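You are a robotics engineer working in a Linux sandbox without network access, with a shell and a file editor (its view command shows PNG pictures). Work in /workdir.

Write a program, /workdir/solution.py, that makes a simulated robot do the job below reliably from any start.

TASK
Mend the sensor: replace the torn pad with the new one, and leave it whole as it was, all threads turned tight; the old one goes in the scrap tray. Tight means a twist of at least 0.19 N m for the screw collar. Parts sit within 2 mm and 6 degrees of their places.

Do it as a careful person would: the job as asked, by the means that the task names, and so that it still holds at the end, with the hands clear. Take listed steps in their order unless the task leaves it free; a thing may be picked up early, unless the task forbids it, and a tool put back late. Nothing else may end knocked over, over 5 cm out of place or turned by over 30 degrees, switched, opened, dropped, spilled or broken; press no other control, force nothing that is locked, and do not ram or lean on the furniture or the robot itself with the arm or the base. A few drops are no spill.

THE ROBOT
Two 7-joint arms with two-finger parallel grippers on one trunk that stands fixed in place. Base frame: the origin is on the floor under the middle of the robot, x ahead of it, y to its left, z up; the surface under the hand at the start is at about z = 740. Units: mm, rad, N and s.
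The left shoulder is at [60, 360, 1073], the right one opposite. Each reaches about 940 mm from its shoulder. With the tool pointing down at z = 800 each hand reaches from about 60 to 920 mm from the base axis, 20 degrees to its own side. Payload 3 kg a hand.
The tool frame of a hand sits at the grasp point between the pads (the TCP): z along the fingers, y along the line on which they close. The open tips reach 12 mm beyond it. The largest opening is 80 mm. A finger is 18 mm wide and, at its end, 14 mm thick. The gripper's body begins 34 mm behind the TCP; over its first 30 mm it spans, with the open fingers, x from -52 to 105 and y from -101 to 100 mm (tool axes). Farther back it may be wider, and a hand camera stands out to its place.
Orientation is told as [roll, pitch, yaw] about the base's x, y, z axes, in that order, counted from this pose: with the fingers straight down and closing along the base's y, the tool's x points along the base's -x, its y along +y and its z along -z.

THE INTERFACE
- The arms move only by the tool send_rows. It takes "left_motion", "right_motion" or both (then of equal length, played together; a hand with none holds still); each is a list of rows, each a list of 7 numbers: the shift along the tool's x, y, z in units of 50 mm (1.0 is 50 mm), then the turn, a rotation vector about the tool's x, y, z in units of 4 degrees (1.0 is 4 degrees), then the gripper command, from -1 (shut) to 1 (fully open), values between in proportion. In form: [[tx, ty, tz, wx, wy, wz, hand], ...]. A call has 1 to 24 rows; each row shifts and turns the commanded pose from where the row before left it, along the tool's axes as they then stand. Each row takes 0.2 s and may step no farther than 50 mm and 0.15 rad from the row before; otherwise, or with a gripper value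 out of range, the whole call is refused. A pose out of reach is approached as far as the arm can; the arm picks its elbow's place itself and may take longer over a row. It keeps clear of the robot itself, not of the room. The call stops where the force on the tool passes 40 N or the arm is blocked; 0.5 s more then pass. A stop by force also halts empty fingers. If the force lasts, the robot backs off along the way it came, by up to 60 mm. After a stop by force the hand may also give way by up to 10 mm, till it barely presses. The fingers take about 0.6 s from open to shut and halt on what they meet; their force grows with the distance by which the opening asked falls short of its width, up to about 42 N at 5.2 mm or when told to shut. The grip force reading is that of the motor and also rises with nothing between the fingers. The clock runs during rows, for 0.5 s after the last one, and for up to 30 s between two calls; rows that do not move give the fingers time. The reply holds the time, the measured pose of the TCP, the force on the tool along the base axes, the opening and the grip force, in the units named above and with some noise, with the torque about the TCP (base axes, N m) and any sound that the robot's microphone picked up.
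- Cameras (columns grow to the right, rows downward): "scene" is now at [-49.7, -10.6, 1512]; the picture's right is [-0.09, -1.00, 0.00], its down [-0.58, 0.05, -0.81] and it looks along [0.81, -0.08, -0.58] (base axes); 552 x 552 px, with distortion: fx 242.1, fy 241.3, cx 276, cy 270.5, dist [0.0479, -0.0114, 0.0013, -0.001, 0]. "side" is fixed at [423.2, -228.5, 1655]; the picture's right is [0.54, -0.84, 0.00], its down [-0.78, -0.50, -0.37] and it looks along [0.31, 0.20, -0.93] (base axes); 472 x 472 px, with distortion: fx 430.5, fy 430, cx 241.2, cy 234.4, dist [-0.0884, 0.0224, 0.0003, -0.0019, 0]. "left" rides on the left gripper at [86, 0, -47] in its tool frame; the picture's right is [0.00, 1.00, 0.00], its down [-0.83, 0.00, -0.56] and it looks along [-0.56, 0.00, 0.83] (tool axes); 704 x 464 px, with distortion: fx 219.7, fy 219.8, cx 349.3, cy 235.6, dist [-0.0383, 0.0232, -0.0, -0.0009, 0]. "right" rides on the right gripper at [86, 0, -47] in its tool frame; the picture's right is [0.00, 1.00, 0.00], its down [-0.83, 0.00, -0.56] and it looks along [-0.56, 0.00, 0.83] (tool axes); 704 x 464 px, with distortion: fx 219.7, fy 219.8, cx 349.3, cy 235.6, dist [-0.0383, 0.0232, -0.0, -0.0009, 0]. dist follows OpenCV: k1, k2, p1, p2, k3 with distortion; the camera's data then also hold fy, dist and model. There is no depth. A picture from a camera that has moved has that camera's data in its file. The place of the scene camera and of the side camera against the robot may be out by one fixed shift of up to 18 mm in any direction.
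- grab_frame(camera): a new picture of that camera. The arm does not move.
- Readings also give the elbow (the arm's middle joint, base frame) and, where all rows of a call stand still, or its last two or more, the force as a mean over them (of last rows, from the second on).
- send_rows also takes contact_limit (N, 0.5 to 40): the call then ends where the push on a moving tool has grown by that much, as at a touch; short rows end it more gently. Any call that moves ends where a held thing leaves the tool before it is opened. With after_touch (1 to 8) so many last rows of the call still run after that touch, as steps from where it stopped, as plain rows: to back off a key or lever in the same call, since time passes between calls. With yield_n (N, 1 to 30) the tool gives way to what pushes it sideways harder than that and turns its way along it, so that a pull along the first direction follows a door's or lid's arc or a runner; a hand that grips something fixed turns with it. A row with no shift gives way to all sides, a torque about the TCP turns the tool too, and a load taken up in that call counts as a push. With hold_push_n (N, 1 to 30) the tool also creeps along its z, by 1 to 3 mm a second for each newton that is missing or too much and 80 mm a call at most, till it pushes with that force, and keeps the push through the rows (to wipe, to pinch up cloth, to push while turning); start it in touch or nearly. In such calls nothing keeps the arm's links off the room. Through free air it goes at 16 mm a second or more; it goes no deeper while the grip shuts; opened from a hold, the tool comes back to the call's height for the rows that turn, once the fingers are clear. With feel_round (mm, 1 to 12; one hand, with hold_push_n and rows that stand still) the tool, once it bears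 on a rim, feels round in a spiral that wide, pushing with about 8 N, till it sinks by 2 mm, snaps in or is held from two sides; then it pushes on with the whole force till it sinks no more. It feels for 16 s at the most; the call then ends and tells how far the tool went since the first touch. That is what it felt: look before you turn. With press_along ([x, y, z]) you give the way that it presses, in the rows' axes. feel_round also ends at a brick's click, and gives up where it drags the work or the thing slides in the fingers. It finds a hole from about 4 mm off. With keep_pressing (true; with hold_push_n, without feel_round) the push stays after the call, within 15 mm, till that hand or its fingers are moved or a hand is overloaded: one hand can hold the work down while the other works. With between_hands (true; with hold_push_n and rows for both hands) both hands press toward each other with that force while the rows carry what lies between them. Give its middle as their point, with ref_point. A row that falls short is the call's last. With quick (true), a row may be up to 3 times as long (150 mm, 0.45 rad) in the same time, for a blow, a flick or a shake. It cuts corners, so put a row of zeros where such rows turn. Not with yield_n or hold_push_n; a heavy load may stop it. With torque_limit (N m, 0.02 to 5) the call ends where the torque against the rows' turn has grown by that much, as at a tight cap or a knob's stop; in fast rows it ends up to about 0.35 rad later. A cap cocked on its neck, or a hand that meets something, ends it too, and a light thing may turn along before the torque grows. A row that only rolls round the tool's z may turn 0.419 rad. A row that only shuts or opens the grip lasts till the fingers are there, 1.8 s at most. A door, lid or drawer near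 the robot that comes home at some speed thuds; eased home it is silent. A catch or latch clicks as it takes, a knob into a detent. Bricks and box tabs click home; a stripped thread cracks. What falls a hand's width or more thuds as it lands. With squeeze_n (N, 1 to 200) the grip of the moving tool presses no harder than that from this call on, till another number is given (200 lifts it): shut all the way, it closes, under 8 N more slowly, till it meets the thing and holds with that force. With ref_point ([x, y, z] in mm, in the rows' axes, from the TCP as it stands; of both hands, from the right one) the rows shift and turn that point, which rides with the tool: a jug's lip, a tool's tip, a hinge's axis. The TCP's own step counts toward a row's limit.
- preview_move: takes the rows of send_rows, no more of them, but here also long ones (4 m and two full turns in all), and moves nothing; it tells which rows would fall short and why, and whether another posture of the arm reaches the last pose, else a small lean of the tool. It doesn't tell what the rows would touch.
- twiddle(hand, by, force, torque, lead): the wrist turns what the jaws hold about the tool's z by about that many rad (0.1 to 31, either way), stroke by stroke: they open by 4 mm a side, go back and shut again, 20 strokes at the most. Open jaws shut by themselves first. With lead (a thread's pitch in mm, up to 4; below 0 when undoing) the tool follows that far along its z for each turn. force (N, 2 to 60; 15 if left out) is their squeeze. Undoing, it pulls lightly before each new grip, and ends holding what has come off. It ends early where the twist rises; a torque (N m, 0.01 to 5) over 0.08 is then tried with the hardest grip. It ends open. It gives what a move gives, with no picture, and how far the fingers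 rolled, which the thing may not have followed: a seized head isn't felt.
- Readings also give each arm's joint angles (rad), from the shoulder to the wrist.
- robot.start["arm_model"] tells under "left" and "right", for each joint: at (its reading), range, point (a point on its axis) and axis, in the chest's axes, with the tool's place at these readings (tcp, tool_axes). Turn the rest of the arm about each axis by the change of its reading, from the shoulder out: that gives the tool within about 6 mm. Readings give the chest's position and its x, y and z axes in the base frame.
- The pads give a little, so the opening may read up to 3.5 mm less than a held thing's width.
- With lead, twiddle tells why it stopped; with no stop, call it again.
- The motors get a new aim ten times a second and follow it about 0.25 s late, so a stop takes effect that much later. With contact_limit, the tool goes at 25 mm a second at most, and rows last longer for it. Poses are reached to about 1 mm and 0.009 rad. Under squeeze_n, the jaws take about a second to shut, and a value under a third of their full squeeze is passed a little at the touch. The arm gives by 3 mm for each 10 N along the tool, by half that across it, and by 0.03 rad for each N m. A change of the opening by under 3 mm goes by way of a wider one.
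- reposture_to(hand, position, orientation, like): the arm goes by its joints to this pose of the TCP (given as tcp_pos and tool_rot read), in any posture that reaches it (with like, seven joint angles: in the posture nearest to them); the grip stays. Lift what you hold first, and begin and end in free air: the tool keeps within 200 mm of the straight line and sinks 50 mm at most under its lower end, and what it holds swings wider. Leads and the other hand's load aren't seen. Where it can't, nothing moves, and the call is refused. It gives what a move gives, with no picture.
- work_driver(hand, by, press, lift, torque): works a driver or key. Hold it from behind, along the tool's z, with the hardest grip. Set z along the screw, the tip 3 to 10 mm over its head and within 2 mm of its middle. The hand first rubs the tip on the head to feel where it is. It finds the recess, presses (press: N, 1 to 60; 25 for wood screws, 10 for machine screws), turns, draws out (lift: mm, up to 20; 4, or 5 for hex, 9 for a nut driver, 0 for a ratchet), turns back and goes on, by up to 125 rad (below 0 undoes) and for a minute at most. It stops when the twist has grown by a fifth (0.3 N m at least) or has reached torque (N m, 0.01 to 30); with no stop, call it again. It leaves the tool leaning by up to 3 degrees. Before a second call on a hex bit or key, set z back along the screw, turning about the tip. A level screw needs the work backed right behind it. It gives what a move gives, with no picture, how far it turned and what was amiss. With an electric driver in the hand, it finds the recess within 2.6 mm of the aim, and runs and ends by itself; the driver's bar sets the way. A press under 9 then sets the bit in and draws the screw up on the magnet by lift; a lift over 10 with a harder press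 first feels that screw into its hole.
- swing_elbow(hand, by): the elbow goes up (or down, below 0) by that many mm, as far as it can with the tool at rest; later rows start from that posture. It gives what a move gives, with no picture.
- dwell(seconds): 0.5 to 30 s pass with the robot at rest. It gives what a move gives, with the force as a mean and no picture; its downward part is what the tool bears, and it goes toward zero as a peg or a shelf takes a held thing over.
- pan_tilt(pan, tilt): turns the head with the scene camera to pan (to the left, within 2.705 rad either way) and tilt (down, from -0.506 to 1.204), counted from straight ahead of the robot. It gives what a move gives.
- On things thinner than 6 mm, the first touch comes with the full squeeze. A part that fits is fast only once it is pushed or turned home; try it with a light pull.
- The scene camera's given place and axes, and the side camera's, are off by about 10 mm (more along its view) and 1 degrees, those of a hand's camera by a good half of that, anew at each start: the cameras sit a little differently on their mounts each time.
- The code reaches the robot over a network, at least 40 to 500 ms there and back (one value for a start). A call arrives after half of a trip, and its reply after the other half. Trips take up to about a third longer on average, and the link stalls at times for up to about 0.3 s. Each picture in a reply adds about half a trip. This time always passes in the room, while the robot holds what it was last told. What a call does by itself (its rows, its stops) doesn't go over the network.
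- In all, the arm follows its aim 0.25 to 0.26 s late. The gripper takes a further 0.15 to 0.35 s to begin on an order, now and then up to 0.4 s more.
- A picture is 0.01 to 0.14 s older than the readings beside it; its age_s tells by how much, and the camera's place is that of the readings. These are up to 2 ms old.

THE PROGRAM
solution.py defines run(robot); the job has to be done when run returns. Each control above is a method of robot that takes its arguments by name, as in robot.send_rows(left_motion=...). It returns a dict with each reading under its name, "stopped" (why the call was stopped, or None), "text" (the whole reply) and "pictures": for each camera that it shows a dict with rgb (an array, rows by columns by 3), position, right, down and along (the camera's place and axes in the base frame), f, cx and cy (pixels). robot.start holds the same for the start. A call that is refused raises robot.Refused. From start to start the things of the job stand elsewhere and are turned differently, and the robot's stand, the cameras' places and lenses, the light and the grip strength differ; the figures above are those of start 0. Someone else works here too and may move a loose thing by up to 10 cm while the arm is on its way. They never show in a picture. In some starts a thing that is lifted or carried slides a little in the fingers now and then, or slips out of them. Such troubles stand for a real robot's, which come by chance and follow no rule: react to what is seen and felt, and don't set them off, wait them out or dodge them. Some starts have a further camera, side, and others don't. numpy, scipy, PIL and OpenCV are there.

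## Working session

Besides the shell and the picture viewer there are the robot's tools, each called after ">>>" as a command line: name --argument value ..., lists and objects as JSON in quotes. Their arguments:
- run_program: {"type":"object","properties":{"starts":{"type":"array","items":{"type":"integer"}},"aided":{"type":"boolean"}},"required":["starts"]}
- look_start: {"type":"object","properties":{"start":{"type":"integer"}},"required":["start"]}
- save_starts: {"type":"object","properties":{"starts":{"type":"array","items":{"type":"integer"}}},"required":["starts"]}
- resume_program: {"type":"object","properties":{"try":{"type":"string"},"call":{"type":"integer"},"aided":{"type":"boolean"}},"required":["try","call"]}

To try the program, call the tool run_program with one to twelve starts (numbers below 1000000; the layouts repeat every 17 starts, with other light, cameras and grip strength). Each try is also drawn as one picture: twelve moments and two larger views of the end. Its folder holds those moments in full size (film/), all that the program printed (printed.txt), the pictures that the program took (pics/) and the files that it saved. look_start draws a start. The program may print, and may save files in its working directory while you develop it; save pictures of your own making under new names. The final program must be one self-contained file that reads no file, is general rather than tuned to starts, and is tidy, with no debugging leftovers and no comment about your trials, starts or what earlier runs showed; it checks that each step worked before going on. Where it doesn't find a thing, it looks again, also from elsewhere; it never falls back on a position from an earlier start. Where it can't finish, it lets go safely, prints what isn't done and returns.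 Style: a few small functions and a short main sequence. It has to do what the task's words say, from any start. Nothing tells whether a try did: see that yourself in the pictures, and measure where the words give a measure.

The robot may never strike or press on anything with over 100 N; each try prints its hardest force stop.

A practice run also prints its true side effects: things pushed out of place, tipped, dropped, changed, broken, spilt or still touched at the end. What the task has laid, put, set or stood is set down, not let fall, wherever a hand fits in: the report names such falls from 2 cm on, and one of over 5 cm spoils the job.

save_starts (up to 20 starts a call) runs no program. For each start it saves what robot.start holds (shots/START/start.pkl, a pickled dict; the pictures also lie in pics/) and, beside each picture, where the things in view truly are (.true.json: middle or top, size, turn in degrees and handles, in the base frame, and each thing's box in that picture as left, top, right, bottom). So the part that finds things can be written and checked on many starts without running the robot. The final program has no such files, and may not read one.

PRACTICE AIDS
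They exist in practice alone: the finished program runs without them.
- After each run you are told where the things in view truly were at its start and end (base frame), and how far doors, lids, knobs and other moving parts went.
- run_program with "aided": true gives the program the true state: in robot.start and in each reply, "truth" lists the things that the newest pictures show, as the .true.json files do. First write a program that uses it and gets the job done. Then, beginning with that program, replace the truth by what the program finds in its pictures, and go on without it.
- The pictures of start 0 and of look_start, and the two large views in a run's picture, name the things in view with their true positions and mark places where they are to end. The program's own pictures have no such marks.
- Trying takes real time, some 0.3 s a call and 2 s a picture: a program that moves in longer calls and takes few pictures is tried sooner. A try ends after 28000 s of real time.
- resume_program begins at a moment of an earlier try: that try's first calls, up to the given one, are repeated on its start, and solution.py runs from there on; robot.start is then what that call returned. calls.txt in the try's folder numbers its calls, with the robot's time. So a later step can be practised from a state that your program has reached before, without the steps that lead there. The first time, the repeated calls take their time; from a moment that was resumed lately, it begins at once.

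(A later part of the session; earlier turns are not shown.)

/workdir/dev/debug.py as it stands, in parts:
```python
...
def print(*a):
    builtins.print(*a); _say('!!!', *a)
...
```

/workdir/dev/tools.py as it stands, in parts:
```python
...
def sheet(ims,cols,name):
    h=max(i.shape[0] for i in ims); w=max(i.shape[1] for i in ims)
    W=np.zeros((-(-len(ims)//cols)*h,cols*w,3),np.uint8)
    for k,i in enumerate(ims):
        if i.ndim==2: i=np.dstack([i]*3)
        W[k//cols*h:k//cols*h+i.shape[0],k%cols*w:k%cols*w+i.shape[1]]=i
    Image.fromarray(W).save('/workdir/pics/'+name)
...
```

```bash
cd /workdir && cat solution.py | sed -n 480,930p
```

```text
    def views_around(self, point, height=260.):
        """Pictures of the table from over the point, then from places round it."""
        for shift in [(0, 0), (50, -130), (-110, -130), (-110, 110), (50, 130), (-60, -280), (-60, 260)]:
            yield self.look_over(point[:2] + shift, height)

    def stances(self, part, point):
        """The ways in which a part may rest on the table: standing, or after a fall upside down, lying or leaning."""
        fallen = [-UP, *unit(circle(1, part.shape.lying, 16)), *unit(circle(1, 3, 4))] if self.fallen else []
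        return [part.shape.resting(self.over(point, 0), axis) for axis in [UP] + fallen]

    def perches(self, part):
        """The ways in which a fallen part may have come to rest on the sensor."""
        level = [(rise, UP) for rise in (0, 4, 8, 12, 20)]
        askew = [(rise, axis) for rise in (6, 14, 26) for axis in unit(circle(1, 2.5, 6))]
        return [Pose(self.seat(part) + rise * UP, axis) for rise, axis in level + askew if self.fallen]

    def search(self, part, views, places):
        """The part's pose from the next view that shows it; places: poses, each with how far from it to look.

        A second picture from the side tells a real part from a printed one."""
        hand = self.hand
        others = [pose.foot for other, pose in self.poses.items() if other is not part and not self.on_sensor(pose)]
        for view in views:
            aside = np.copysign(0.3 * (hand.at[2] - self.table) + 15, hand.shoulder[1] - hand.at[1])
            hand.go(hand.at + [0, aside, 0])
            guesses = [guess for near, within in places for guess in candidates(view, part, near, within)
                       if all(apart(guess.foot, other) > 25 for other in others)]
            pose = spot([view, hand.look()], part, guesses, 2 + 2 * self.fallen if hand.calibrated else 8)
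            if pose is not None:
                return pose
        return None

    def look_closely(self, part, near):
        places = [(near, 30)] + [(pose, 110 if self.fallen else 30) for pose in self.stances(part, near.foot)]
        places += [(pose, 15) for pose in self.perches(part)]
        return self.search(part, [self.look_over(near.foot + [40, 0, 0], TRAVEL)], places)

    def find(self, part):
        """Looks for a part closely where it was last, then all over the table and closely at what is seen there."""
        last = self.poses.get(part)
        pose = last and self.look_closely(part, last)
        middle = last.foot if last else self.sensor - [0, 60, 0]
        views = self.views_around(middle, 220)
        while pose is None:
            seen = self.search(part, views, [(stance, 500) for stance in self.stances(part, middle)])
            if seen is None:
                raise Mishap(f'the {part.name} was not found')
            pose = self.look_closely(part, seen)
        self.poses[part] = pose
        return pose

    def calibrate(self, part, foot):
        """Finds how the working hand's camera sits, from views round a standing part; returns the part's foot."""
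        hand, low = self.hand, max(part.shape.height, PAD.height) + 28
        views = [self.look_over(foot + [50, 0, 0], low + 70)]
        near = spot(views, part, candidates(views[0], part, Pose(foot, UP), 30), rise=8)
        if near is None:
            raise Mishap(f'the {part.name} was lost from sight')
        for yaw in (75, 0, -70):
            self.travel(self.over(near.foot, low), tool_axes(yaw))
            views.append(hand.look())
        hand.mount, foot = fit_mount(views, part, self.over(near.foot, 0))
        if part is SENSOR:
            self.feel_table(foot)
            hand.mount, foot = fit_mount(views, part, self.over(foot, 0))
        hand.calibrated = True
        return foot

    def feel_table(self, foot):
        """Finds the table's height by touching the collar's top with the fingertips."""
        hand, top = self.hand, SENSOR.face[1] + TIPS
        hand.jaws(42)
        hand.go(self.over(foot, top + 12), DOWN)
        if not hand.feel(self.over(foot, top - 14), step=1):
            raise Mishap('the fingers did not meet the collar')
        self.table = hand.at[2] - top
        hand.go(self.over(foot, top + 12))

    def find_sensor(self):
        self.park(self.hands[1])
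        middle = self.over([650., 0.], 0)
        pose = self.search(SENSOR, self.views_around(middle, 300), [(Pose(middle, UP), 500)])
        if pose is None:
            raise Mishap('the sensor was not found')
        if self.hand.spare_reach(self.over(pose.foot, TRAVEL)) < 10:
            self.hands.reverse()
            self.use(self.hands[0])
        self.sensor = self.calibrate(SENSOR, self.over(pose.foot, 0))
        self.poses = {part: Pose(self.seat(part), UP) for part in (COLLAR, RING, TORN_PAD)}

    def find_tray(self):
        for view in self.views_around(self.sensor + [-30, 100, 0]):
            middle = spot_tray(view, self.sensor)
            if middle is not None:
                return middle
        raise Mishap('the scrap tray was not found')

    def tray_near(self, point):
        """The middle of the tray's floor as seen from over this point, or None."""
        return spot_tray(self.look_over(point + [32, 0, 0], 160), self.sensor)

    def find_free_place(self, hands, wanted=75):
        """A clear place on the table, on the near side of the sensor, that these hands reach; wanted: its radius."""
        grid = table_grid(self.sensor - [100, 0, 0], 300, 2.)
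        ahead, aside = np.moveaxis(grid - self.sensor, 2, 0)[:2]
        suitable = (ahead < -100) | ((ahead < 0) & (np.abs(aside) > 150))
        suitable &= np.all([hand.spare_reach(grid) > 40 for hand in hands], 0)
        for view in self.views_around(self.sensor - [110, 0, 0]):
            room = np.min([free_room(view, grid)] + [apart(grid, pose.foot) - 30 for pose in self.poses.values()], 0)
            free = suitable & (room > 55)
            if free.any():
                worth = np.minimum(room, wanted) - 0.15 * apart(grid, self.sensor)
                return grid[free][worth[free].argmax()]
        raise Mishap('there is no free place on the table')

    def in_tray(self, part):
        foot = self.find(part).foot
        tray = self.tray_near(foot)
        return tray is not None and apart(foot, tray) < 50

    def seated(self, part):
        """Whether two pictures show the part in its place in the sensor."""
        seat, views = self.seat(part), []
        for yaw in (70, -20):
            self.travel(self.over(seat, TRAVEL), tool_axes(yaw))
            views.append(self.hand.look())
        score, pose = fit(views, part.shape, [Pose(seat + rise * UP, UP) for rise in (0, 4)])
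        if score < 0.6 or not views[0].shows_colour(part, pose):
            return False
        self.poses[part] = pose
        return apart(pose.foot, seat) < 1.8 and abs(pose.foot[2] - seat[2]) < 2.2 and tilt(pose.axis) < 4


class Handling(Survey):
    """Takes parts, carries them and sets them down."""

    def __init__(self, robot):
        super().__init__(robot)
        self.held, self.hold = None, None    # the part in the working hand, and its pose in the tool's axes
        self.attempt = 0                     # at the present step; each favours another way to grip

    def approach(self, hand, part):
        """The first grip that the arm reaches with the gripper clear of the table, the sensor and the other parts."""
        pose = self.poses[part]
        rims = [self.sensor + circle(radius, height) for radius, height in SENSOR_BODY]
        rims += [other.shape.rim(place) for other, place in self.poses.items() if other is not part]
        for point, axes in grips(part, pose, (0, 45, -45, 90)[self.attempt % 4]):
            x, y, z = ((np.vstack(rims) - point) @ axes).T
            in_way = (x > -56) & (x < 109) & (np.abs(y) < 105) & (z < -32)
            if not self.on_sensor(pose):
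                in_way |= (np.abs(x) < 12) & (np.abs(y) < part.shape.radius + 28) & (z < TIPS)
            over_table = (point + PALM @ axes.T)[:, 2].min() > self.table + 4 + 10 * max(self.attempt - 2, 0)
            if over_table and hand.spare_reach(point, axes) > 0 and not in_way.any():
                return point, axes
        return None

    def taker(self, part, wanted):
        """The wanted hand, unless the other gets at the part better. To calibrate on, a part has to stand free."""
        def fitness(hand):
            usable = hand.calibrated or (apart(pose.foot, self.sensor) > 95 and tilt(pose.axis) < 8)
            return usable and self.approach(hand, part) is not None, hand.spare_reach(pose.foot) > -10, hand is wanted

        pose = self.poses.get(part)
        return wanted if pose is None else max(self.hands, key=fitness)

    def grasp(self, part):
        """Takes hold of a part that was just found, looking again on the way down."""
        hand, pose, grip = self.hand, self.poses[part], self.approach(self.hand, part)
        if grip is None:
            raise Mishap(f'the gripper cannot get at the {part.name}')
        (point, axes), views = grip, []
        hand.jaws(2 * part.shape.radius + 22)
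        self.travel(point + (34 if tilt(-axes[:, 2]) < 15 else 60) * UP, axes)
        for height in (5, 0):
            views.append(hand.look())
            guesses = [pose, part.shape.flipped(pose)] if self.fallen else [pose]
            score, seen = fit(views, part.shape, guesses, rise=0.5 + self.fallen)
            shift = seen.foot - pose.foot + part.shape.height / 2 * (seen.axis - pose.axis)
            if score < 0.55 or np.linalg.norm(shift) > 6:
                raise Mishap(f'the {part.name} is no longer where it was seen')
            too_deep = max(0, self.seat(part)[2] - seen.foot[2]) * UP * (apart(seen.foot, self.sensor) < 4)
            point, pose = point + shift + too_deep, Pose(seen.foot + too_deep, seen.axis)
            if hand.feel(point + height * UP, step=3) and hand.at[2] > point[2] + height + 2.5:
                raise Mishap(f'the fingers met something on the way to the {part.name}')
        if abs(hand.at[2] - point[2]) > 0.8:
            hand.feel(np.append(hand.at[:2], point[2]))
        self.close_on(part, pose)

    def close_on(self, part, pose):
        """Shuts the fingers, which centre the part between them."""
        hand = self.hand
        hand.jaws(0)
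        self.held, self.hold = part, Pose((pose.foot - hand.at) @ hand.axes * [1, 0, 1], pose.axis @ hand.axes)
        self.check_grip()

    def check_grip(self):
        if abs(self.hand.width - 2 * self.held.shape.radius) > 3.5:
            raise Mishap(f'the {self.held.name} is not rightly between the fingers')

    def held_pose(self):
        return Pose(self.hand.at + self.hand.axes @ self.hold.foot, self.hand.axes @ self.hold.axis)

    def look_at_hold(self):
        """Measures how the held part now sits in the fingers."""
        hand, shape, (foot, axis) = self.hand, self.held.shape, self.held_pose()
        self.check_grip()
        slid = [Pose(foot + hand.axes @ [x, 0, z], axis) for x in (0, -4, 4) for z in (0, 4, 8)]
        swung = [Pose(hand.at + swing @ (pose.foot - hand.at), swing @ axis)
                 for pose in slid for swing in (turned(hand.axes[:, 1] * angle) for angle in (-0.2, 0.2))]
        views = [hand.look()]
        straight, askew = fit(views, shape, slid, lean=0.015), fit(views, shape, swung, lean=0.05)
        score, pose = askew if askew[0] > straight[0] + 0.1 else straight
        if score < 0.5:
            raise Mishap(f'the {self.held.name} has shifted in the fingers')
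        self.hold = Pose((pose.foot - hand.at) @ hand.axes, pose.axis @ hand.axes)

    def standing_hold(self, point, yaw):
        """The TCP and tool axes with which the held part rests on that point, as nearly on end as the palm allows."""
        end = self.hold.axis if self.hold.axis[2] < 0.7 else -self.hold.axis
        turn = -Rotation.from_matrix(upright_to(tool_axes(yaw) @ end)).as_rotvec()
        most = np.radians(45 if end[0] > 0 else 22)
        axes = turned(turn * most / max(np.linalg.norm(turn), most)) @ tool_axes(yaw)
        return self.held.shape.resting(point, axes @ self.hold.axis).foot - axes @ self.hold.foot, axes

    def lift(self):
        """Pulls the held part up lightly till it would be clear of the sensor, then on to the travelling height."""
        hand, clear = self.hand, self.hand.at[2] + self.held.entry - self.held.seat
        while hand.at[2] < clear:
            if not hand.pull(clear + 4 - hand.at[2]):
                raise Mishap(f'the {self.held.name} did not come away')
            self.check_grip()
        hand.go(self.over(hand.at, TRAVEL), step=20)
        self.check_grip()

    def lower(self, goal, clearance, yaw=0.):
        """Lowers the held part onto goal, by touch from that clearance on; returns how far it stays above."""
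        point, axes = self.standing_hold(goal, yaw)
        self.travel(point + (clearance + 9) * UP, axes)
        for height in np.arange(clearance + 3, -16, -7):
            if self.hand.feel(point + height * UP):
                self.check_grip()
                return self.hand.at[2] - point[2]
        raise Mishap(f'the {self.held.name} met nothing to stand on')

    def release(self):
        hand, part = self.hand, self.held
        self.poses[part], self.held = self.held_pose(), None
        hand.jaws(hand.width + 16)
        hand.go(self.over(hand.at, TRAVEL), step=20)

    def set_down(self, place, clearance=8):
        if self.lower(place, clearance) > 10:
            raise Mishap(f'the {self.held.name} met something on its way down')
        self.release()

    def let_go(self):
        """After a mishap: sets down what is still held, on a free place if it hangs in the air, opens and rises."""
        hand, part = self.hand, self.held
        hand.send([STILL] * 2)
        if part is not None:
            pose = self.held_pose()
            if hand.width > 5 and part.shape.lowest(pose) > self.table + (part.entry if self.on_sensor(pose) else 8):
                with suppress(Mishap):
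                    self.travel(self.find_free_place([hand]) + TRAVEL * UP)
            if hand.width > 5:
                hand.feel(self.over(hand.at, TIPS - 3), step=3)
            pose, self.held = self.held_pose(), None
            self.poses[part] = Pose(self.seat(part) if self.on_sensor(pose) else self.over(pose.foot, 0), UP)
        hand.jaws(max(hand.width + 16, 60))
        hand.glide(np.append(hand.at[:2], max(hand.at[2], self.table + TRAVEL)), step=20)

    def turn_over(self):
        """Passes the held part to the other hand, which takes it by its other end."""
        part, giver, taker = self.held, self.hand, self.hands[self.hand is self.hands[0]]
        try:
            for hand in (giver, taker):
                side = np.sign(hand.shoulder[1])
                hand.travel(self.over([480, 72 * side], 240), tool_axes(0, 45 * side, -90 * side), self.table + 240)
            pose = self.held_pose()
            taker.jaws(2 * part.shape.radius + 22)
            taker.go(pose.foot + (part.grip + 40) * pose.axis, within=1.5)
            if not taker.feel(pose.foot + part.grip * pose.axis, step=3):
                taker.jaws(0)
            if abs(taker.width - giver.width) > 3:
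                taker.jaws(WIDEST)
                raise Mishap(f'the other hand did not get the {part.name}')
            self.hand = taker
            self.close_on(part, pose)
            giver.jaws(WIDEST)
        finally:
            for hand in (taker, giver):
                hand.glide(hand.at - 110 * hand.axes[:, 2], step=20)
            self.park(giver if self.hand is taker else taker)
            self.travel(self.hand.at)
        self.check_grip()


class Repair(Handling):
    """The steps of the job."""

    def grip_collar(self, yaw):
        """Takes a new hold of the collar on the sensor, with the hand turned to that yaw."""
        hand, point = self.hand, self.seat(COLLAR) + (COLLAR.grip + 2) * UP
        self.held = None
        hand.jaws(74)
        if hand.at[2] > point[2] + 10:
            self.travel(point + 30 * UP, tool_axes(yaw))
            if hand.feel(point, step=4):
                raise Mishap('the fingers met something on the way to the collar')
        elif not hand.roll(yaw_of(hand.axes) - yaw, 20):
            raise Mishap('the hand was stopped while turning back')
        if np.linalg.norm(hand.at - point) > 1:
            hand.go(point, tool_axes(yaw), within=1.5)
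        self.close_on(COLLAR, Pose(self.seat(COLLAR) + THREAD * UP, UP))

    def unscrew(self, caught):
        """Undoes the collar stroke by stroke, with a light pull, till it comes away.

        One that is caught at the thread's mouth has to be turned in a little first."""
        hand, stroke = self.hand, STROKE[1] - STROKE[0]
        for count in range(14):
            self.grip_collar(STROKE[0] + 50 * caught)
            if caught:
                hand.roll(50, 10, torque_limit=0.2)
            caught = not hand.roll(-stroke, 20, -PITCH * stroke / 360 - 1.5, torque_limit=0.25 if count else 2)
            if hand.pull(6):
                return
        raise Mishap('the collar did not come off')

    def tighten(self):
        """Turns the held collar down till it bears, then on in small steps till it is tight."""
        hand, stroke = self.hand, STROKE[1] - STROKE[0]
        for _ in range(14):
            if not hand.roll(stroke, 10, PITCH * stroke / 360, torque_limit=0.15):
                break
            self.grip_collar(STROKE[1])
        self.grip_collar(30)
        twists = [0, 0]
        for _ in range(40):
            hand.roll(1.5, 1.5)
            twists.append(hand.twist)
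            if np.mean(twists[-3:]) > TIGHT:
                return
        raise Mishap('the collar did not come tight')

    def take(self, part, wanted):
        """Finds a part and lifts it, with the wanted hand if that gets at it."""
        for _ in range(2):
            self.use(self.taker(part, wanted))
            pose = self.find(part)
            if self.taker(part, wanted) is self.hand:
                break
        if not self.hand.calibrated:
            self.poses[part] = Pose(self.calibrate(part, self.over(pose.foot, 0)), UP)
        rise = pose.foot[2] - self.seat(part)[2]
        if part is COLLAR and apart(pose.foot, self.sensor) < 4 and rise < THREAD + 2.5 and tilt(pose.axis) < 8:
            self.unscrew(caught=rise > THREAD - 2)
        else:
            self.grasp(part)
        self.lift()

    def pick(self, part, hand):
        """Lifts a part by its top with this hand. If it has to be taken otherwise, it is first stood in the open."""
        for _ in range(5):
            self.take(part, hand)
            straight = tilt(-self.hold.axis) < 5
            if straight and self.hand is hand:
                return
            place = self.find_free_place(self.hands, 120)
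            if tilt(self.hold.axis) < 5:
                self.turn_over()
            self.set_down(place, 30)
            self.fallen |= not straight
        raise Mishap(f'the {part.name} could not be stood up')

    def set_aside(self, part, for_both=False):
        """Stands a part on a free place; for_both: on one that both hands reach."""
        place = self.find_free_place(self.hands if for_both else self.hands[:1])
        self.pick(part, self.hands[0])
        self.set_down(place)

    def scrap(self, part):
        """Stands a part in the tray, which is looked at again just before."""
        if self.fallen and self.in_tray(part):
            return
        tray = self.find_tray()
        hand = max(self.hands, key=lambda each: min(each.spare_reach(tray), 10))
        if self.taker(part, hand) is not hand:
            self.set_aside(part, for_both=True)
        self.pick(part, hand)
        for _ in range(3):
            seen = self.tray_near(tray)
            tray, before = self.find_tray() if seen is None else seen, tray
            if apart(tray, before) < 20:
                break
        self.set_down(tray, 20)
        if not self.in_tray(part):
            raise Mishap(f'the {part.name} is not seen in the tray')

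    def put_on(self, part):
        """Sets a part into its seat, feeling round where it catches on a rim; the collar is then screwed tight."""
        self.pick(part, self.hands[0])
        seat, depth = self.seat(part), part.entry - part.seat
        yaw, play = (STROKE[1], THREAD + 2) if part is COLLAR else (0, 2)
        for _ in range(3):
            self.travel(*self.standing_hold(seat + (depth + 16) * UP, yaw))
            self.look_at_hold()
            if self.lower(seat, depth, yaw) > play:
                self.hand.send([STILL] * 2, hold_push_n=5, feel_round=3)
            if self.held_pose().foot[2] < seat[2] + play:
                break
        if part is COLLAR:
            self.tighten()
        self.release()
        if not self.seated(part):
            raise Mishap(f'the {part.name} does not sit in its place')

    def persist(self, step, *what):
        """Tries a step till it has worked, a few times at most."""
        for attempt in range(6):
            self.attempt, self.fallen = attempt, attempt > 0
            try:
                return step(*what)
            except Mishap as mishap:
                print(f'Trouble: {mishap}.')
                self.let_go()
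        raise Mishap('it went wrong too often')


def run(robot):
    repair = Repair(robot)
    steps = [('find the sensor', repair.find_sensor),
             ('take off the collar', repair.set_aside, COLLAR),
             ('take off the ring', repair.set_aside, RING),
             ('put the torn pad in the tray', repair.scrap, TORN_PAD),
             ('fit the new pad', repair.put_on, NEW_PAD),
             ('fit the ring', repair.put_on, RING),
             ('screw the collar tight', repair.put_on, COLLAR)]
    try:
        while steps:
            repair.persist(*steps[0][1:])
            steps.pop(0)
        repair.park(repair.hand)
    except (Mishap, robot.Refused) as trouble:
        print(f'Gave up: {trouble}.')
        with suppress(robot.Refused):
            repair.let_go()
    print('Not done: ' + ', '.join(step[0] for step in steps) + '.' if steps else 'The sensor is mended.')
```

```bash
cd /workdir && ls runs/027_start107 | head; ls runs/027_start107/pics | grep png | tr '\n' ' '; echo; sed -n 1,110p runs/027_start107/calls.txt | grep -n grab | tr '\n' ';'; cat dev/debug.py; cat dev/tools.py
```

```text
calls.txt
film
film.png
pics
printed.txt
solution.py
000_left.png 000_right.png 000_scene.png 000_side.png 004_right.png 006_right.png 009_right.png 012_right.png 015_right.png 017_right.png 027_right.png 029_right.png 031_right.png 097_right.png 105_right.png 108_right.png 110_right.png 115_right.png 118_right.png 133_right.png 135_right.png 137_right.png 142_right.png 144_right.png 159_right.png 161_right.png 163_right.png 167_right.png 170_right.png 176_right.png 187_right.png 189_right.png 191_right.png 194_right.png 196_right.png 198_right.png 200_right.png 204_right.png 207_right.png 215_right.png 225_right.png 227_right.png 229_right.png 231_right.png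 235_right.png 238_right.png 245_right.png 256_right.png 258_right.png 260_right.png 262_right.png 267_right.png 269_right.png 276_right.png 330_right.png 332_right.png 
3:3 6.9 s grab_frame;5:5 9.6 s grab_frame;7:7 12.0 s grab_frame;10:10 16.5 s grab_frame;12:12 19.7 s grab_frame;14:14 22.8 s grab_frame;21:21 42.3 s grab_frame;23:23 44.8 s grab_frame;25:25 46.5 s grab_frame;77:77 136.4 s grab_frame;84:84 150.9 s grab_frame;86:86 153.1 s grab_frame;88:88 164.9 s grab_frame;92:92 172.3 s grab_frame;94:94 175.6 s grab_frame;107:107 200.3 s grab_frame;109:109 202.8 s grab_frame;

# ---------------- development logging (not part of the final program)
import builtins, time, pickle, traceback, sys as _sys
_log = open('log.txt', 'w', buffering=1)
_state = dict(n=0, truth={}, last='', t=0)
def _say(*a): builtins.print(*a, file=_log)
def print(*a):
    builtins.print(*a); _say('!!!', *a)
def _r(v, d=1): return np.round(np.asarray(v, float), d).tolist()
def _stack():
    f = _sys._getframe(2); names = []
    while f:
        if f.f_code.co_filename == _stack.__code__.co_filename and not f.f_code.co_name.startswith(('_', '<')) and f.f_code.co_name not in ('run', 'persist', 'send', 'glide', 'travel'):
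            names.append(f.f_code.co_name)
        f = f.f_back
    return '>'.join(names[::-1])
class _Spy:
    def __init__(s, robot): s._robot = robot; s.start = robot.start; s.Refused = robot.Refused
    def __getattr__(s, name):
        def _call(**kw):
            r = getattr(s._robot, name)(**kw); _state['n'] += 1
            side = 'left' if 'left_motion' in kw or kw.get('camera') == 'left' or kw.get('hand') == 'left' else 'right'
            if name == 'grab_frame':
                _say(f"{_state['n']:3d} PIC {_stack()}")
            elif f'{side}_tcp_pos' in r:
                extra = [x for x in r['text'].split('\n') if not x.startswith(('left_', 'right_', 'chest', 'head pan', 'time_s', 'right joints', 'left joints', 'done'))]
                _say(f"{_state['n']:3d} {r['time_s']:.0f}s {_stack()} {side[0].upper()}{_r(r[side+'_tcp_pos'])} r{_r(np.degrees(r[side+'_tool_rot']))} F{_r(r[side+'_wrist_force'],0)} T{r[side+'_wrist_torque'][2]} w{r[side+'_grip_width']}", ('>> ' + ' | '.join(extra)) if extra else '')
            if r.get('truth'):
                ch = []
                for t in r['truth']:
                    if 'centre' not in t: continue
                    v = ([int(x) for x in t['centre']], t.get('tilt'))
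                    if _state['truth'].get(t['name']) != v: ch.append(f"{t['name']}{v[0]}t{v[1]}")
                    _state['truth'][t['name']] = v
                if ch: _say('        *', ' '.join(ch))
                if name == 'grab_frame': pickle.dump(r['truth'], open(f"truth_{_state['n']:03d}.pkl", 'wb'))
            return r
        return _call
def _trace(owner, name, show):
    f = getattr(owner, name) if owner else globals()[name]
    def _g(*a, **k):
        r = f(*a, **k); _say('     =', name, show(r, *a)); return r
    if owner: setattr(owner, name, _g)
    else: globals()[name] = _g
def _p(p): return None if p is None else f'{_r(p.foot)} tilt {tilt(p.axis):.1f}' + (f' dir {np.degrees(np.arctan2(p.axis[1], p.axis[0])):.0f}' if 8 < tilt(p.axis) < 172 else '')
_fit = fit
def fit(*a, **k):
    r = _fit(*a, **k)
    if r[0] > 0.62 or _sys._getframe(1).f_code.co_name not in ('<listcomp>', 'spot'): _say(f'     = fit {r[0]:.2f}', _p(r[1]))
    return r
_trace(None, 'spot', lambda r, *a: f'{a[1].name} {len(a[2])} {_p(r)}')
_trace(None, 'spot_tray', lambda r, *a: None if r is None else _r(r))
_trace(None, 'fit_mount', lambda r, *a: f'{_r(r[0], 5)} {_r(r[1], 2)}')
_trace(Survey, 'feel_table', lambda r, b, *a: b.table)
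_trace(Survey, 'find_free_place', lambda r, *a: _r(r))
_trace(Handling, 'look_at_hold', lambda r, b, *a: f'{_r(b.hold.foot)} {_r(np.degrees(b.hold.axis[:2]))}')
_trace(Handling, 'lower', lambda r, *a: round(r, 1))
_run = run
def run(robot):
    try: _run(_Spy(robot))
    except Exception:
        _say(traceback.format_exc()); raise
import pickle,glob,json,cv2,numpy as np
from PIL import Image
def load(run,name,cam='right'):
    r=pickle.load(open(f'/workdir/runs/{run}/{name}.pkl','rb'))
    return r['pictures'][cam],r
def tr(r): return {x['name']:x for x in r['truth']}
def overlay(view,pix,size=110,sc=4,text='',centre=None):
    c=pix.mean(0) if centre is None else centre
    M=np.array([[sc,0,-(c[0]-size/2)*sc],[0,sc,-(c[1]-size/2)*sc]],float)
    im=cv2.warpAffine(view.rgb,M,(int(size*sc),int(size*sc)),flags=cv2.INTER_CUBIC)
    im=np.clip(im*170/np.percentile(im,90),0,255).astype(np.uint8)
    for p in pix:
        q=M[:,:2]@p+M[:,2]; cv2.circle(im,(int(round(q[0])),int(round(q[1]))),1,(0,255,0),-1)
    cv2.putText(im,text,(4,14),cv2.FONT_HERSHEY_SIMPLEX,0.45,(255,255,0),1)
    return im
def sheet(ims,cols,name):
    h=max(i.shape[0] for i in ims); w=max(i.shape[1] for i in ims)
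    W=np.zeros((-(-len(ims)//cols)*h,cols*w,3),np.uint8)
    for k,i in enumerate(ims):
        if i.ndim==2: i=np.dstack([i]*3)
        W[k//cols*h:k//cols*h+i.shape[0],k%cols*w:k%cols*w+i.shape[1]]=i
    Image.fromarray(W).save('/workdir/pics/'+name)
import re
def pic(run,n,cam=None):
    ns=[int(l.split()[0]) for l in open(f'/workdir/runs/{run}/log.txt') if ' PIC ' in l]
    fs=sorted((f for f in glob.glob(f'/workdir/runs/{run}/pics/*.png') if '/000_' not in f),key=lambda f:int(f.split('/')[-1].split('_')[0]))
    assert len(ns)==len(fs),(len(ns),len(fs))
    f=fs[ns.index(n)]
    d=json.load(open(f[:-4]+'.json')); d['rgb']=np.array(Image.open(f).convert('RGB')); d['cam']=f[:-4].split('_')[-1]; return d
def mounts(run):
    L=open(f'/workdir/runs/{run}/log.txt').read().split('\n'); out={}; side='right'
    for l in L:
        m=re.search(r' ([LR])\[',l)
        if m: side='left' if m[1]=='L' else 'right'
        if '= fit_mount' in l: out[side]=np.array(eval(l[l.index('['):l.index(']')+1]))
    return out
def truth_at(run,n): return {x['name']:x for x in pickle.load(open(f'/workdir/runs/{run}/truth_{n:03d}.pkl','rb'))}
```

View /workdir/runs/027_start107/film.png

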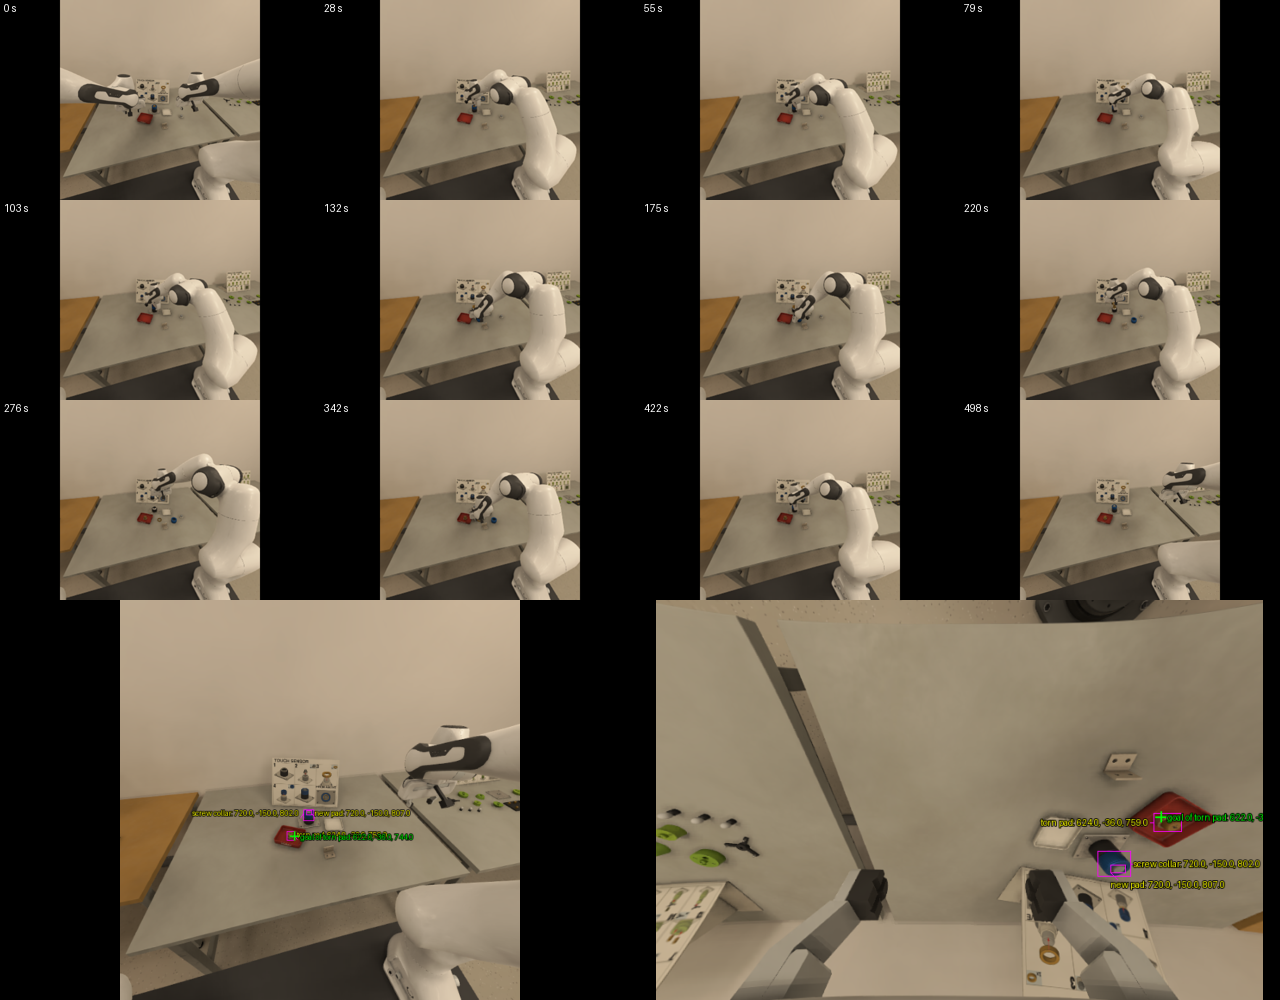

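```bash
cd /workdir && cat dev/main.py dev/debug.py > solution.py && cat lg.sh
```

```text
#!/bin/bash
# lg.sh run from to [grep -v pattern]
awk -v a=$2 -v b=$3 '/^ *[0-9]+ /{n=$1+0} n>=a&&n<=b' runs/$1/log.txt | grep -v "${4:-PIC}" | sed 's/>> stops so far[^|]*|\?/>>/; s/>> *stopped in row \([0-9]*\) ([a-z]* hand): the force on the tool changed.*/STOP\1/; s/>>$//; s/set_aside>//; s/views_around>//; s/look_over>//; s/look_closely>//; s/, /,/g; s/\.0\([],]\)/\1/g; s/^ *\*/   */' | cut -c1-220
```

>>> run_program --starts '[107]' --aided true

```text
start 107: the program ran to its end; ended at 419 s after 256 calls; force stops 0; side effects: none; picture: runs/028_start107/film.png
truly, at the start (base frame, mm): new pad middle [571.0, -419.0, 755.0], turned -170.0 degrees; clamp ring middle [720.0, -150.0, 810.0], turned -90.0 degrees; screw collar middle [720.0, -150.0, 802.0], turned -90.0 degrees; torn pad middle [720.0, -150.0, 807.0], turned -90.0 degrees; scrap top [622.0, -36.0, 744.0], turned -117.0 degrees; scrap tray middle [622.0, -36.0, 754.0], turned -117.0 degrees; cradle bracket middle [480.0, -210.0, 760.0], turned 92.0 degrees; spares dish middle [670.0, -284.0, 747.0], turned -99.0 degrees
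truly, at the end (base frame, mm): new pad middle [720.0, -150.0, 807.0], turned -169.0 degrees; clamp ring middle [720.0, -149.0, 810.0], turned -90.0 degrees; screw collar middle [720.0, -150.0, 802.0], turned -44.0 degrees; torn pad middle [621.0, -37.0, 759.0], turned -90.0 degrees; scrap top [622.0, -36.0, 744.0], turned -117.0 degrees
The sensor is mended.
```

```bash
cd /workdir && sed -n 60,100p runs/027_start107/calls.txt | tr '\n' ';'; echo; ls runs/027_start107/film; ./lg.sh 028_start107 60 85; python3 -c "
import sys; sys.path.insert(0,'dev')
from tools import *
r='runs/027_start107/pics/'
ims=[np.array(Image.open(r+n+'_right.png').convert('RGB')) for n in ('027','097','105','110')]
sheet(ims,2,'s107.png')
"
```

```text
60 106.2 s send_rows;61 108.5 s send_rows;62 109.7 s send_rows;63 110.7 s send_rows;64 113.3 s send_rows;65 114.5 s send_rows;66 116.3 s send_rows;67 118.6 s send_rows;68 120.2 s send_rows;69 124.0 s send_rows;70 125.2 s send_rows;71 128.6 s send_rows;72 130.2 s send_rows;73 131.6 s send_rows;74 132.6 s send_rows;75 134.4 s send_rows;76 136.3 s send_rows;77 136.4 s grab_frame;78 138.4 s send_rows;79 143.8 s send_rows;80 145.8 s send_rows;81 146.9 s send_rows;82 148.9 s send_rows;83 150.8 s send_rows;84 150.9 s grab_frame;85 153.0 s send_rows;86 153.1 s grab_frame;87 154.7 s send_rows;88 164.9 s grab_frame;89 168.6 s send_rows;90 170.8 s send_rows;91 172.2 s send_rows;92 172.3 s grab_frame;93 175.5 s send_rows;94 175.6 s grab_frame;95 177.2 s send_rows;96 179.2 s send_rows;97 183.0 s send_rows;98 184.8 s send_rows;99 187.1 s send_rows;100 188.7 s send_rows;
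00_0s.png
01_28s.png
02_55s.png
03_79s.png
04_103s.png
05_132s.png
06_175s.png
07_220s.png
08_276s.png
09_342s.png
10_422s.png
11_498s.png
 60 106s pick>take>unscrew>roll R[720,-148.9,808.7] r[0,-0.1,90.1] F[4,5,-2] T-0.02 w57.5 
 61 107s pick>take>unscrew>pull>feel R[720,-148.9,808.7] r[0,0,90.1] F[0,1,1] T0.03 w57.5 STOP4
 62 108s pick>take>unscrew>grip_collar>jaws R[720,-148.9,808.7] r[0,0,90.1] F[-0,-1,1] T0.02 w74.3 
 63 111s pick>take>unscrew>grip_collar>roll R[719.9,-148.9,808.8] r[-0.1,0,-70.4] F[1,0,-0] T0.02 w74.3 
 64 112s pick>take>unscrew>grip_collar>go R[719.5,-151.1,808.2] r[-0.1,0,-70.1] F[1,-0,-0] T0.02 w74.3 
 65 114s pick>take>unscrew>grip_collar>close_on>jaws R[720.4,-150.8,807.9] r[0,0,-70] F[3,-0,-1] T-0.02 w57.9 
 66 116s pick>take>unscrew>roll R[719.6,-150.3,810.1] r[-0.1,-0.3,90.2] F[3,2,-2] T0.0 w57.7 
   * screw collar[720,-151,808]t2
 67 118s pick>take>unscrew>pull>feel R[719.4,-150.7,816] r[0,-0.3,89.9] F[-0,-0,-1] T0.0 w57.7 
   * screw collar[719,-151,815]t2
 68 121s pick>take>lift>pull>feel R[719.9,-151.2,849.5] r[0,-0.3,89.9] F[0,-0,-0] T-0.01 w57.7 
   * screw collar[720,-152,848]t2
 69 122s pick>take>lift>go R[719.8,-150.4,859.8] r[0,-0.3,89.9] F[0,-0,-2] T-0.04 w57.7 
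   * screw collar[720,-151,858]t2
 70 126s set_down>lower>go R[580,-179,859.1] r[-0.3,0,0] F[0,-0,-1] T0.01 w57.7 
   * screw collar[580,-179,858]t2
 71 128s set_down>lower>go R[580.2,-179.5,775.2] r[-0.3,-0.1,0.1] F[0,-1,-1] T0.0 w57.7 
   * screw collar[580,-180,774]t2
 72 130s set_down>lower>feel R[580.4,-179.4,768.3] r[-0.3,-0.1,0.1] F[0,1,-1] T-0.02 w57.7 
   * screw collar[580,-179,767]t2
 73 132s set_down>lower>feel R[579,-178.8,761.8] r[-0.3,-0.1,0.1] F[-0,1,-1] T0.02 w57.7 
   * screw collar[579,-179,760]t2
 74 133s set_down>lower>feel R[579.6,-178.1,758.8] r[-0.3,0,0.1] F[-0,0,1] T0.0 w57.7 STOP4
   * screw collar[579,-178,757]t2
     = lower 1.4
 75 134s set_down>release>jaws R[579.5,-179.1,759] r[-0.3,0,0.1] F[-1,1,0] T0.01 w73.6 
   * screw collar[579,-179,756]t0
 76 136s set_down>release>go R[578.8,-178.4,859.1] r[-0.3,0,0.1] F[-1,0,-0] T-0.01 w73.6 
 77 138s find_free_place>go R[557.6,-151.3,1000] r[-0.3,0,0.1] F[-0,-0,0] T-0.03 w73.6 
     = find_free_place [533.8,-318.8,739.8]
 79 140s pick>take>find>go R[736.4,-150.3,860.4] r[-0.3,0,0.1] F[-1,0,0] T0.0 w73.6 
 81 142s pick>take>find>search>go R[736.4,-201.8,860.6] r[-0.3,0,0.1] F[0,-0,1] T-0.02 w73.6 
     = fit 0.70 [720,-150.9,805.7] tilt 0.3
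     = spot clamp ring 6 [720,-150.9,805.7] tilt 0.3
 83 144s pick>take>grasp>jaws R[736.5,-201.8,860.7] r[-0.3,0,0.1] F[0,-0,-1] T-0.01 w66.3 
 84 145s pick>take>grasp>go R[719.6,-150.7,859.3] r[-0.3,0,0.1] F[1,-0,-1] T0.0 w66.3 
 85 146s pick>take>grasp>go R[720.4,-150.5,852.8] r[-0.3,0,0.1] F[0,-1,0] T0.0 w66.3 
```

View /workdir/pics/s107.png

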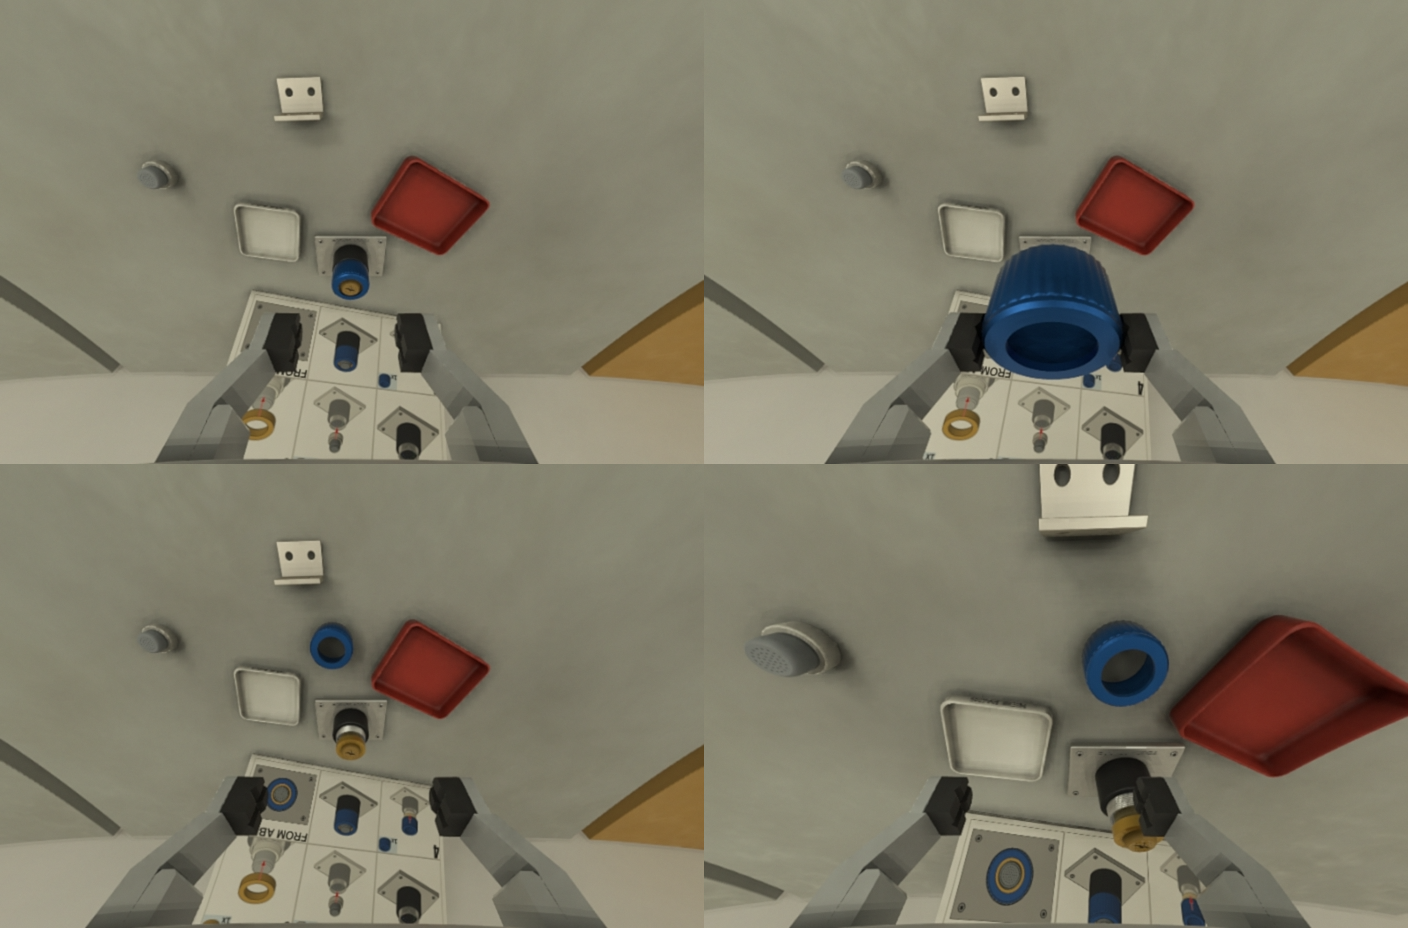

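```bash
cd /workdir && cat > solution.py <<'E'
def run(robot):
    s = robot.start
    print({k: s[k] for k in s if k.startswith('right_') or k in ('stopped','time_s')})
    r = robot.dwell(seconds=2)
    print({k: r[k] for k in r if k.startswith('right_w') or k in ('right_tcp_pos',)})
E
```

```text
(no output)
```

>>> resume_program --try "027_start107" --call 73

```text
start 107: the program ran to its end; ended at 134 s after 1 calls; force stops 0; side effects: ts collar is still touched; picture: runs/029_start107/film.png
truly, at the start (base frame, mm): new pad middle [571.0, -419.0, 755.0], turned -170.0 degrees; clamp ring middle [720.0, -150.0, 810.0], turned -90.0 degrees; screw collar middle [720.0, -150.0, 802.0], turned -90.0 degrees; torn pad middle [720.0, -150.0, 807.0], turned -90.0 degrees; scrap top [622.0, -36.0, 744.0], turned -117.0 degrees; scrap tray middle [622.0, -36.0, 754.0], turned -117.0 degrees; cradle bracket middle [480.0, -210.0, 760.0], turned 92.0 degrees; spares dish middle [670.0, -284.0, 747.0], turned -99.0 degrees
truly, at the end (base frame, mm): new pad middle [571.0, -419.0, 755.0], turned -170.0 degrees; clamp ring middle [720.0, -150.0, 810.0], turned -90.0 degrees; screw collar middle [579.0, -177.0, 756.0], turned -135.0 degrees; torn pad middle [720.0, -150.0, 807.0], turned -90.0 degrees; scrap top [622.0, -36.0, 744.0], turned -117.0 degrees; cradle bracket middle [480.0, -210.0, 760.0], turned 92.0 degrees; spares dish middle [670.0, -284.0, 747.0], turned -99.0 degrees; scrap tray middle [622.0, -36.0, 754.0], turned -117.0 degrees; touch sensor leaflet middle [955.0, -171.0, 873.0], turned -105.0 degrees
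{'stopped': "stopped in row 4 (right hand): the force on the tool changed by as much as was asked; the commanded pose now lies on the row's line, as far along as the tool got", 'time_s': 131.6, 'right_tcp_pos': [578.1, -177.3, 772.4], 'right_tool_rot': [0.0, -0.002, 0.002], 'right_wrist_force': [0.9, 1.0, -0.6], 'right_wrist_torque': [-0.02, 0.02, 0.0], 'right_grip_width': 57.5, 'right_grip_force': 21.6, 'right_joint angles': [0.084, 0.564, 0.225, 2.183, -0.297, 0.422, 0.546], 'right_elbow': [291.8, -323.2, 1294.2]}
{'right_tcp_pos': [578.1, -177.2, 772.4], 'right_wrist_force': [0.1, -0.7, 0.7], 'right_wrist_torque': [0.02, 0.05, -0.01]}
```

>>> resume_program --try "027_start107" --call 284

```text
start 107: the program ran to its end; ended at 488 s after 1 calls; force stops 0; side effects: ts collar is still touched; picture: runs/030_start107/film.png
truly, at the start (base frame, mm): new pad middle [571.0, -419.0, 755.0], turned -170.0 degrees; clamp ring middle [720.0, -150.0, 810.0], turned -90.0 degrees; screw collar middle [720.0, -150.0, 802.0], turned -90.0 degrees; torn pad middle [720.0, -150.0, 807.0], turned -90.0 degrees; scrap top [622.0, -36.0, 744.0], turned -117.0 degrees; scrap tray middle [622.0, -36.0, 754.0], turned -117.0 degrees; cradle bracket middle [480.0, -210.0, 760.0], turned 92.0 degrees; spares dish middle [670.0, -284.0, 747.0], turned -99.0 degrees
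truly, at the end (base frame, mm): new pad middle [720.0, -150.0, 807.0], turned -168.0 degrees; clamp ring middle [719.0, -149.0, 810.0], turned -90.0 degrees; screw collar middle [720.0, -150.0, 802.0], turned -84.0 degrees; torn pad middle [624.0, -36.0, 759.0], turned -90.0 degrees; scrap top [622.0, -36.0, 744.0], turned -117.0 degrees; spares dish middle [670.0, -284.0, 747.0], turned -99.0 degrees; scrap tray middle [622.0, -36.0, 754.0], turned -117.0 degrees; touch sensor leaflet middle [955.0, -171.0, 873.0], turned -105.0 degrees; cradle bracket middle [480.0, -210.0, 760.0], turned 92.0 degrees
{'stopped': None, 'time_s': 485.5, 'right_tcp_pos': [719.3, -150.2, 808.0], 'right_tool_rot': [-0.005, -0.005, 0.353], 'right_wrist_force': [-4.0, -0.1, 1.0], 'right_wrist_torque': [0.0, -0.1, 0.3], 'right_grip_width': 57.0, 'right_grip_force': 21.5, 'right_joint angles': [0.197, 0.787, 0.129, 1.609, -0.143, 0.75, 0.04], 'right_elbow': [333.4, -295.6, 1238.8]}
{'right_tcp_pos': [719.4, -150.2, 808.0], 'right_wrist_force': [-2.7, -0.2, -0.2], 'right_wrist_torque': [0.0, -0.02, 0.29]}
```

```bash
cd /workdir && cp dev/main.py solution.py && cmp solution.py runs/027_start107/solution.py && echo same
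```

```text
same
```

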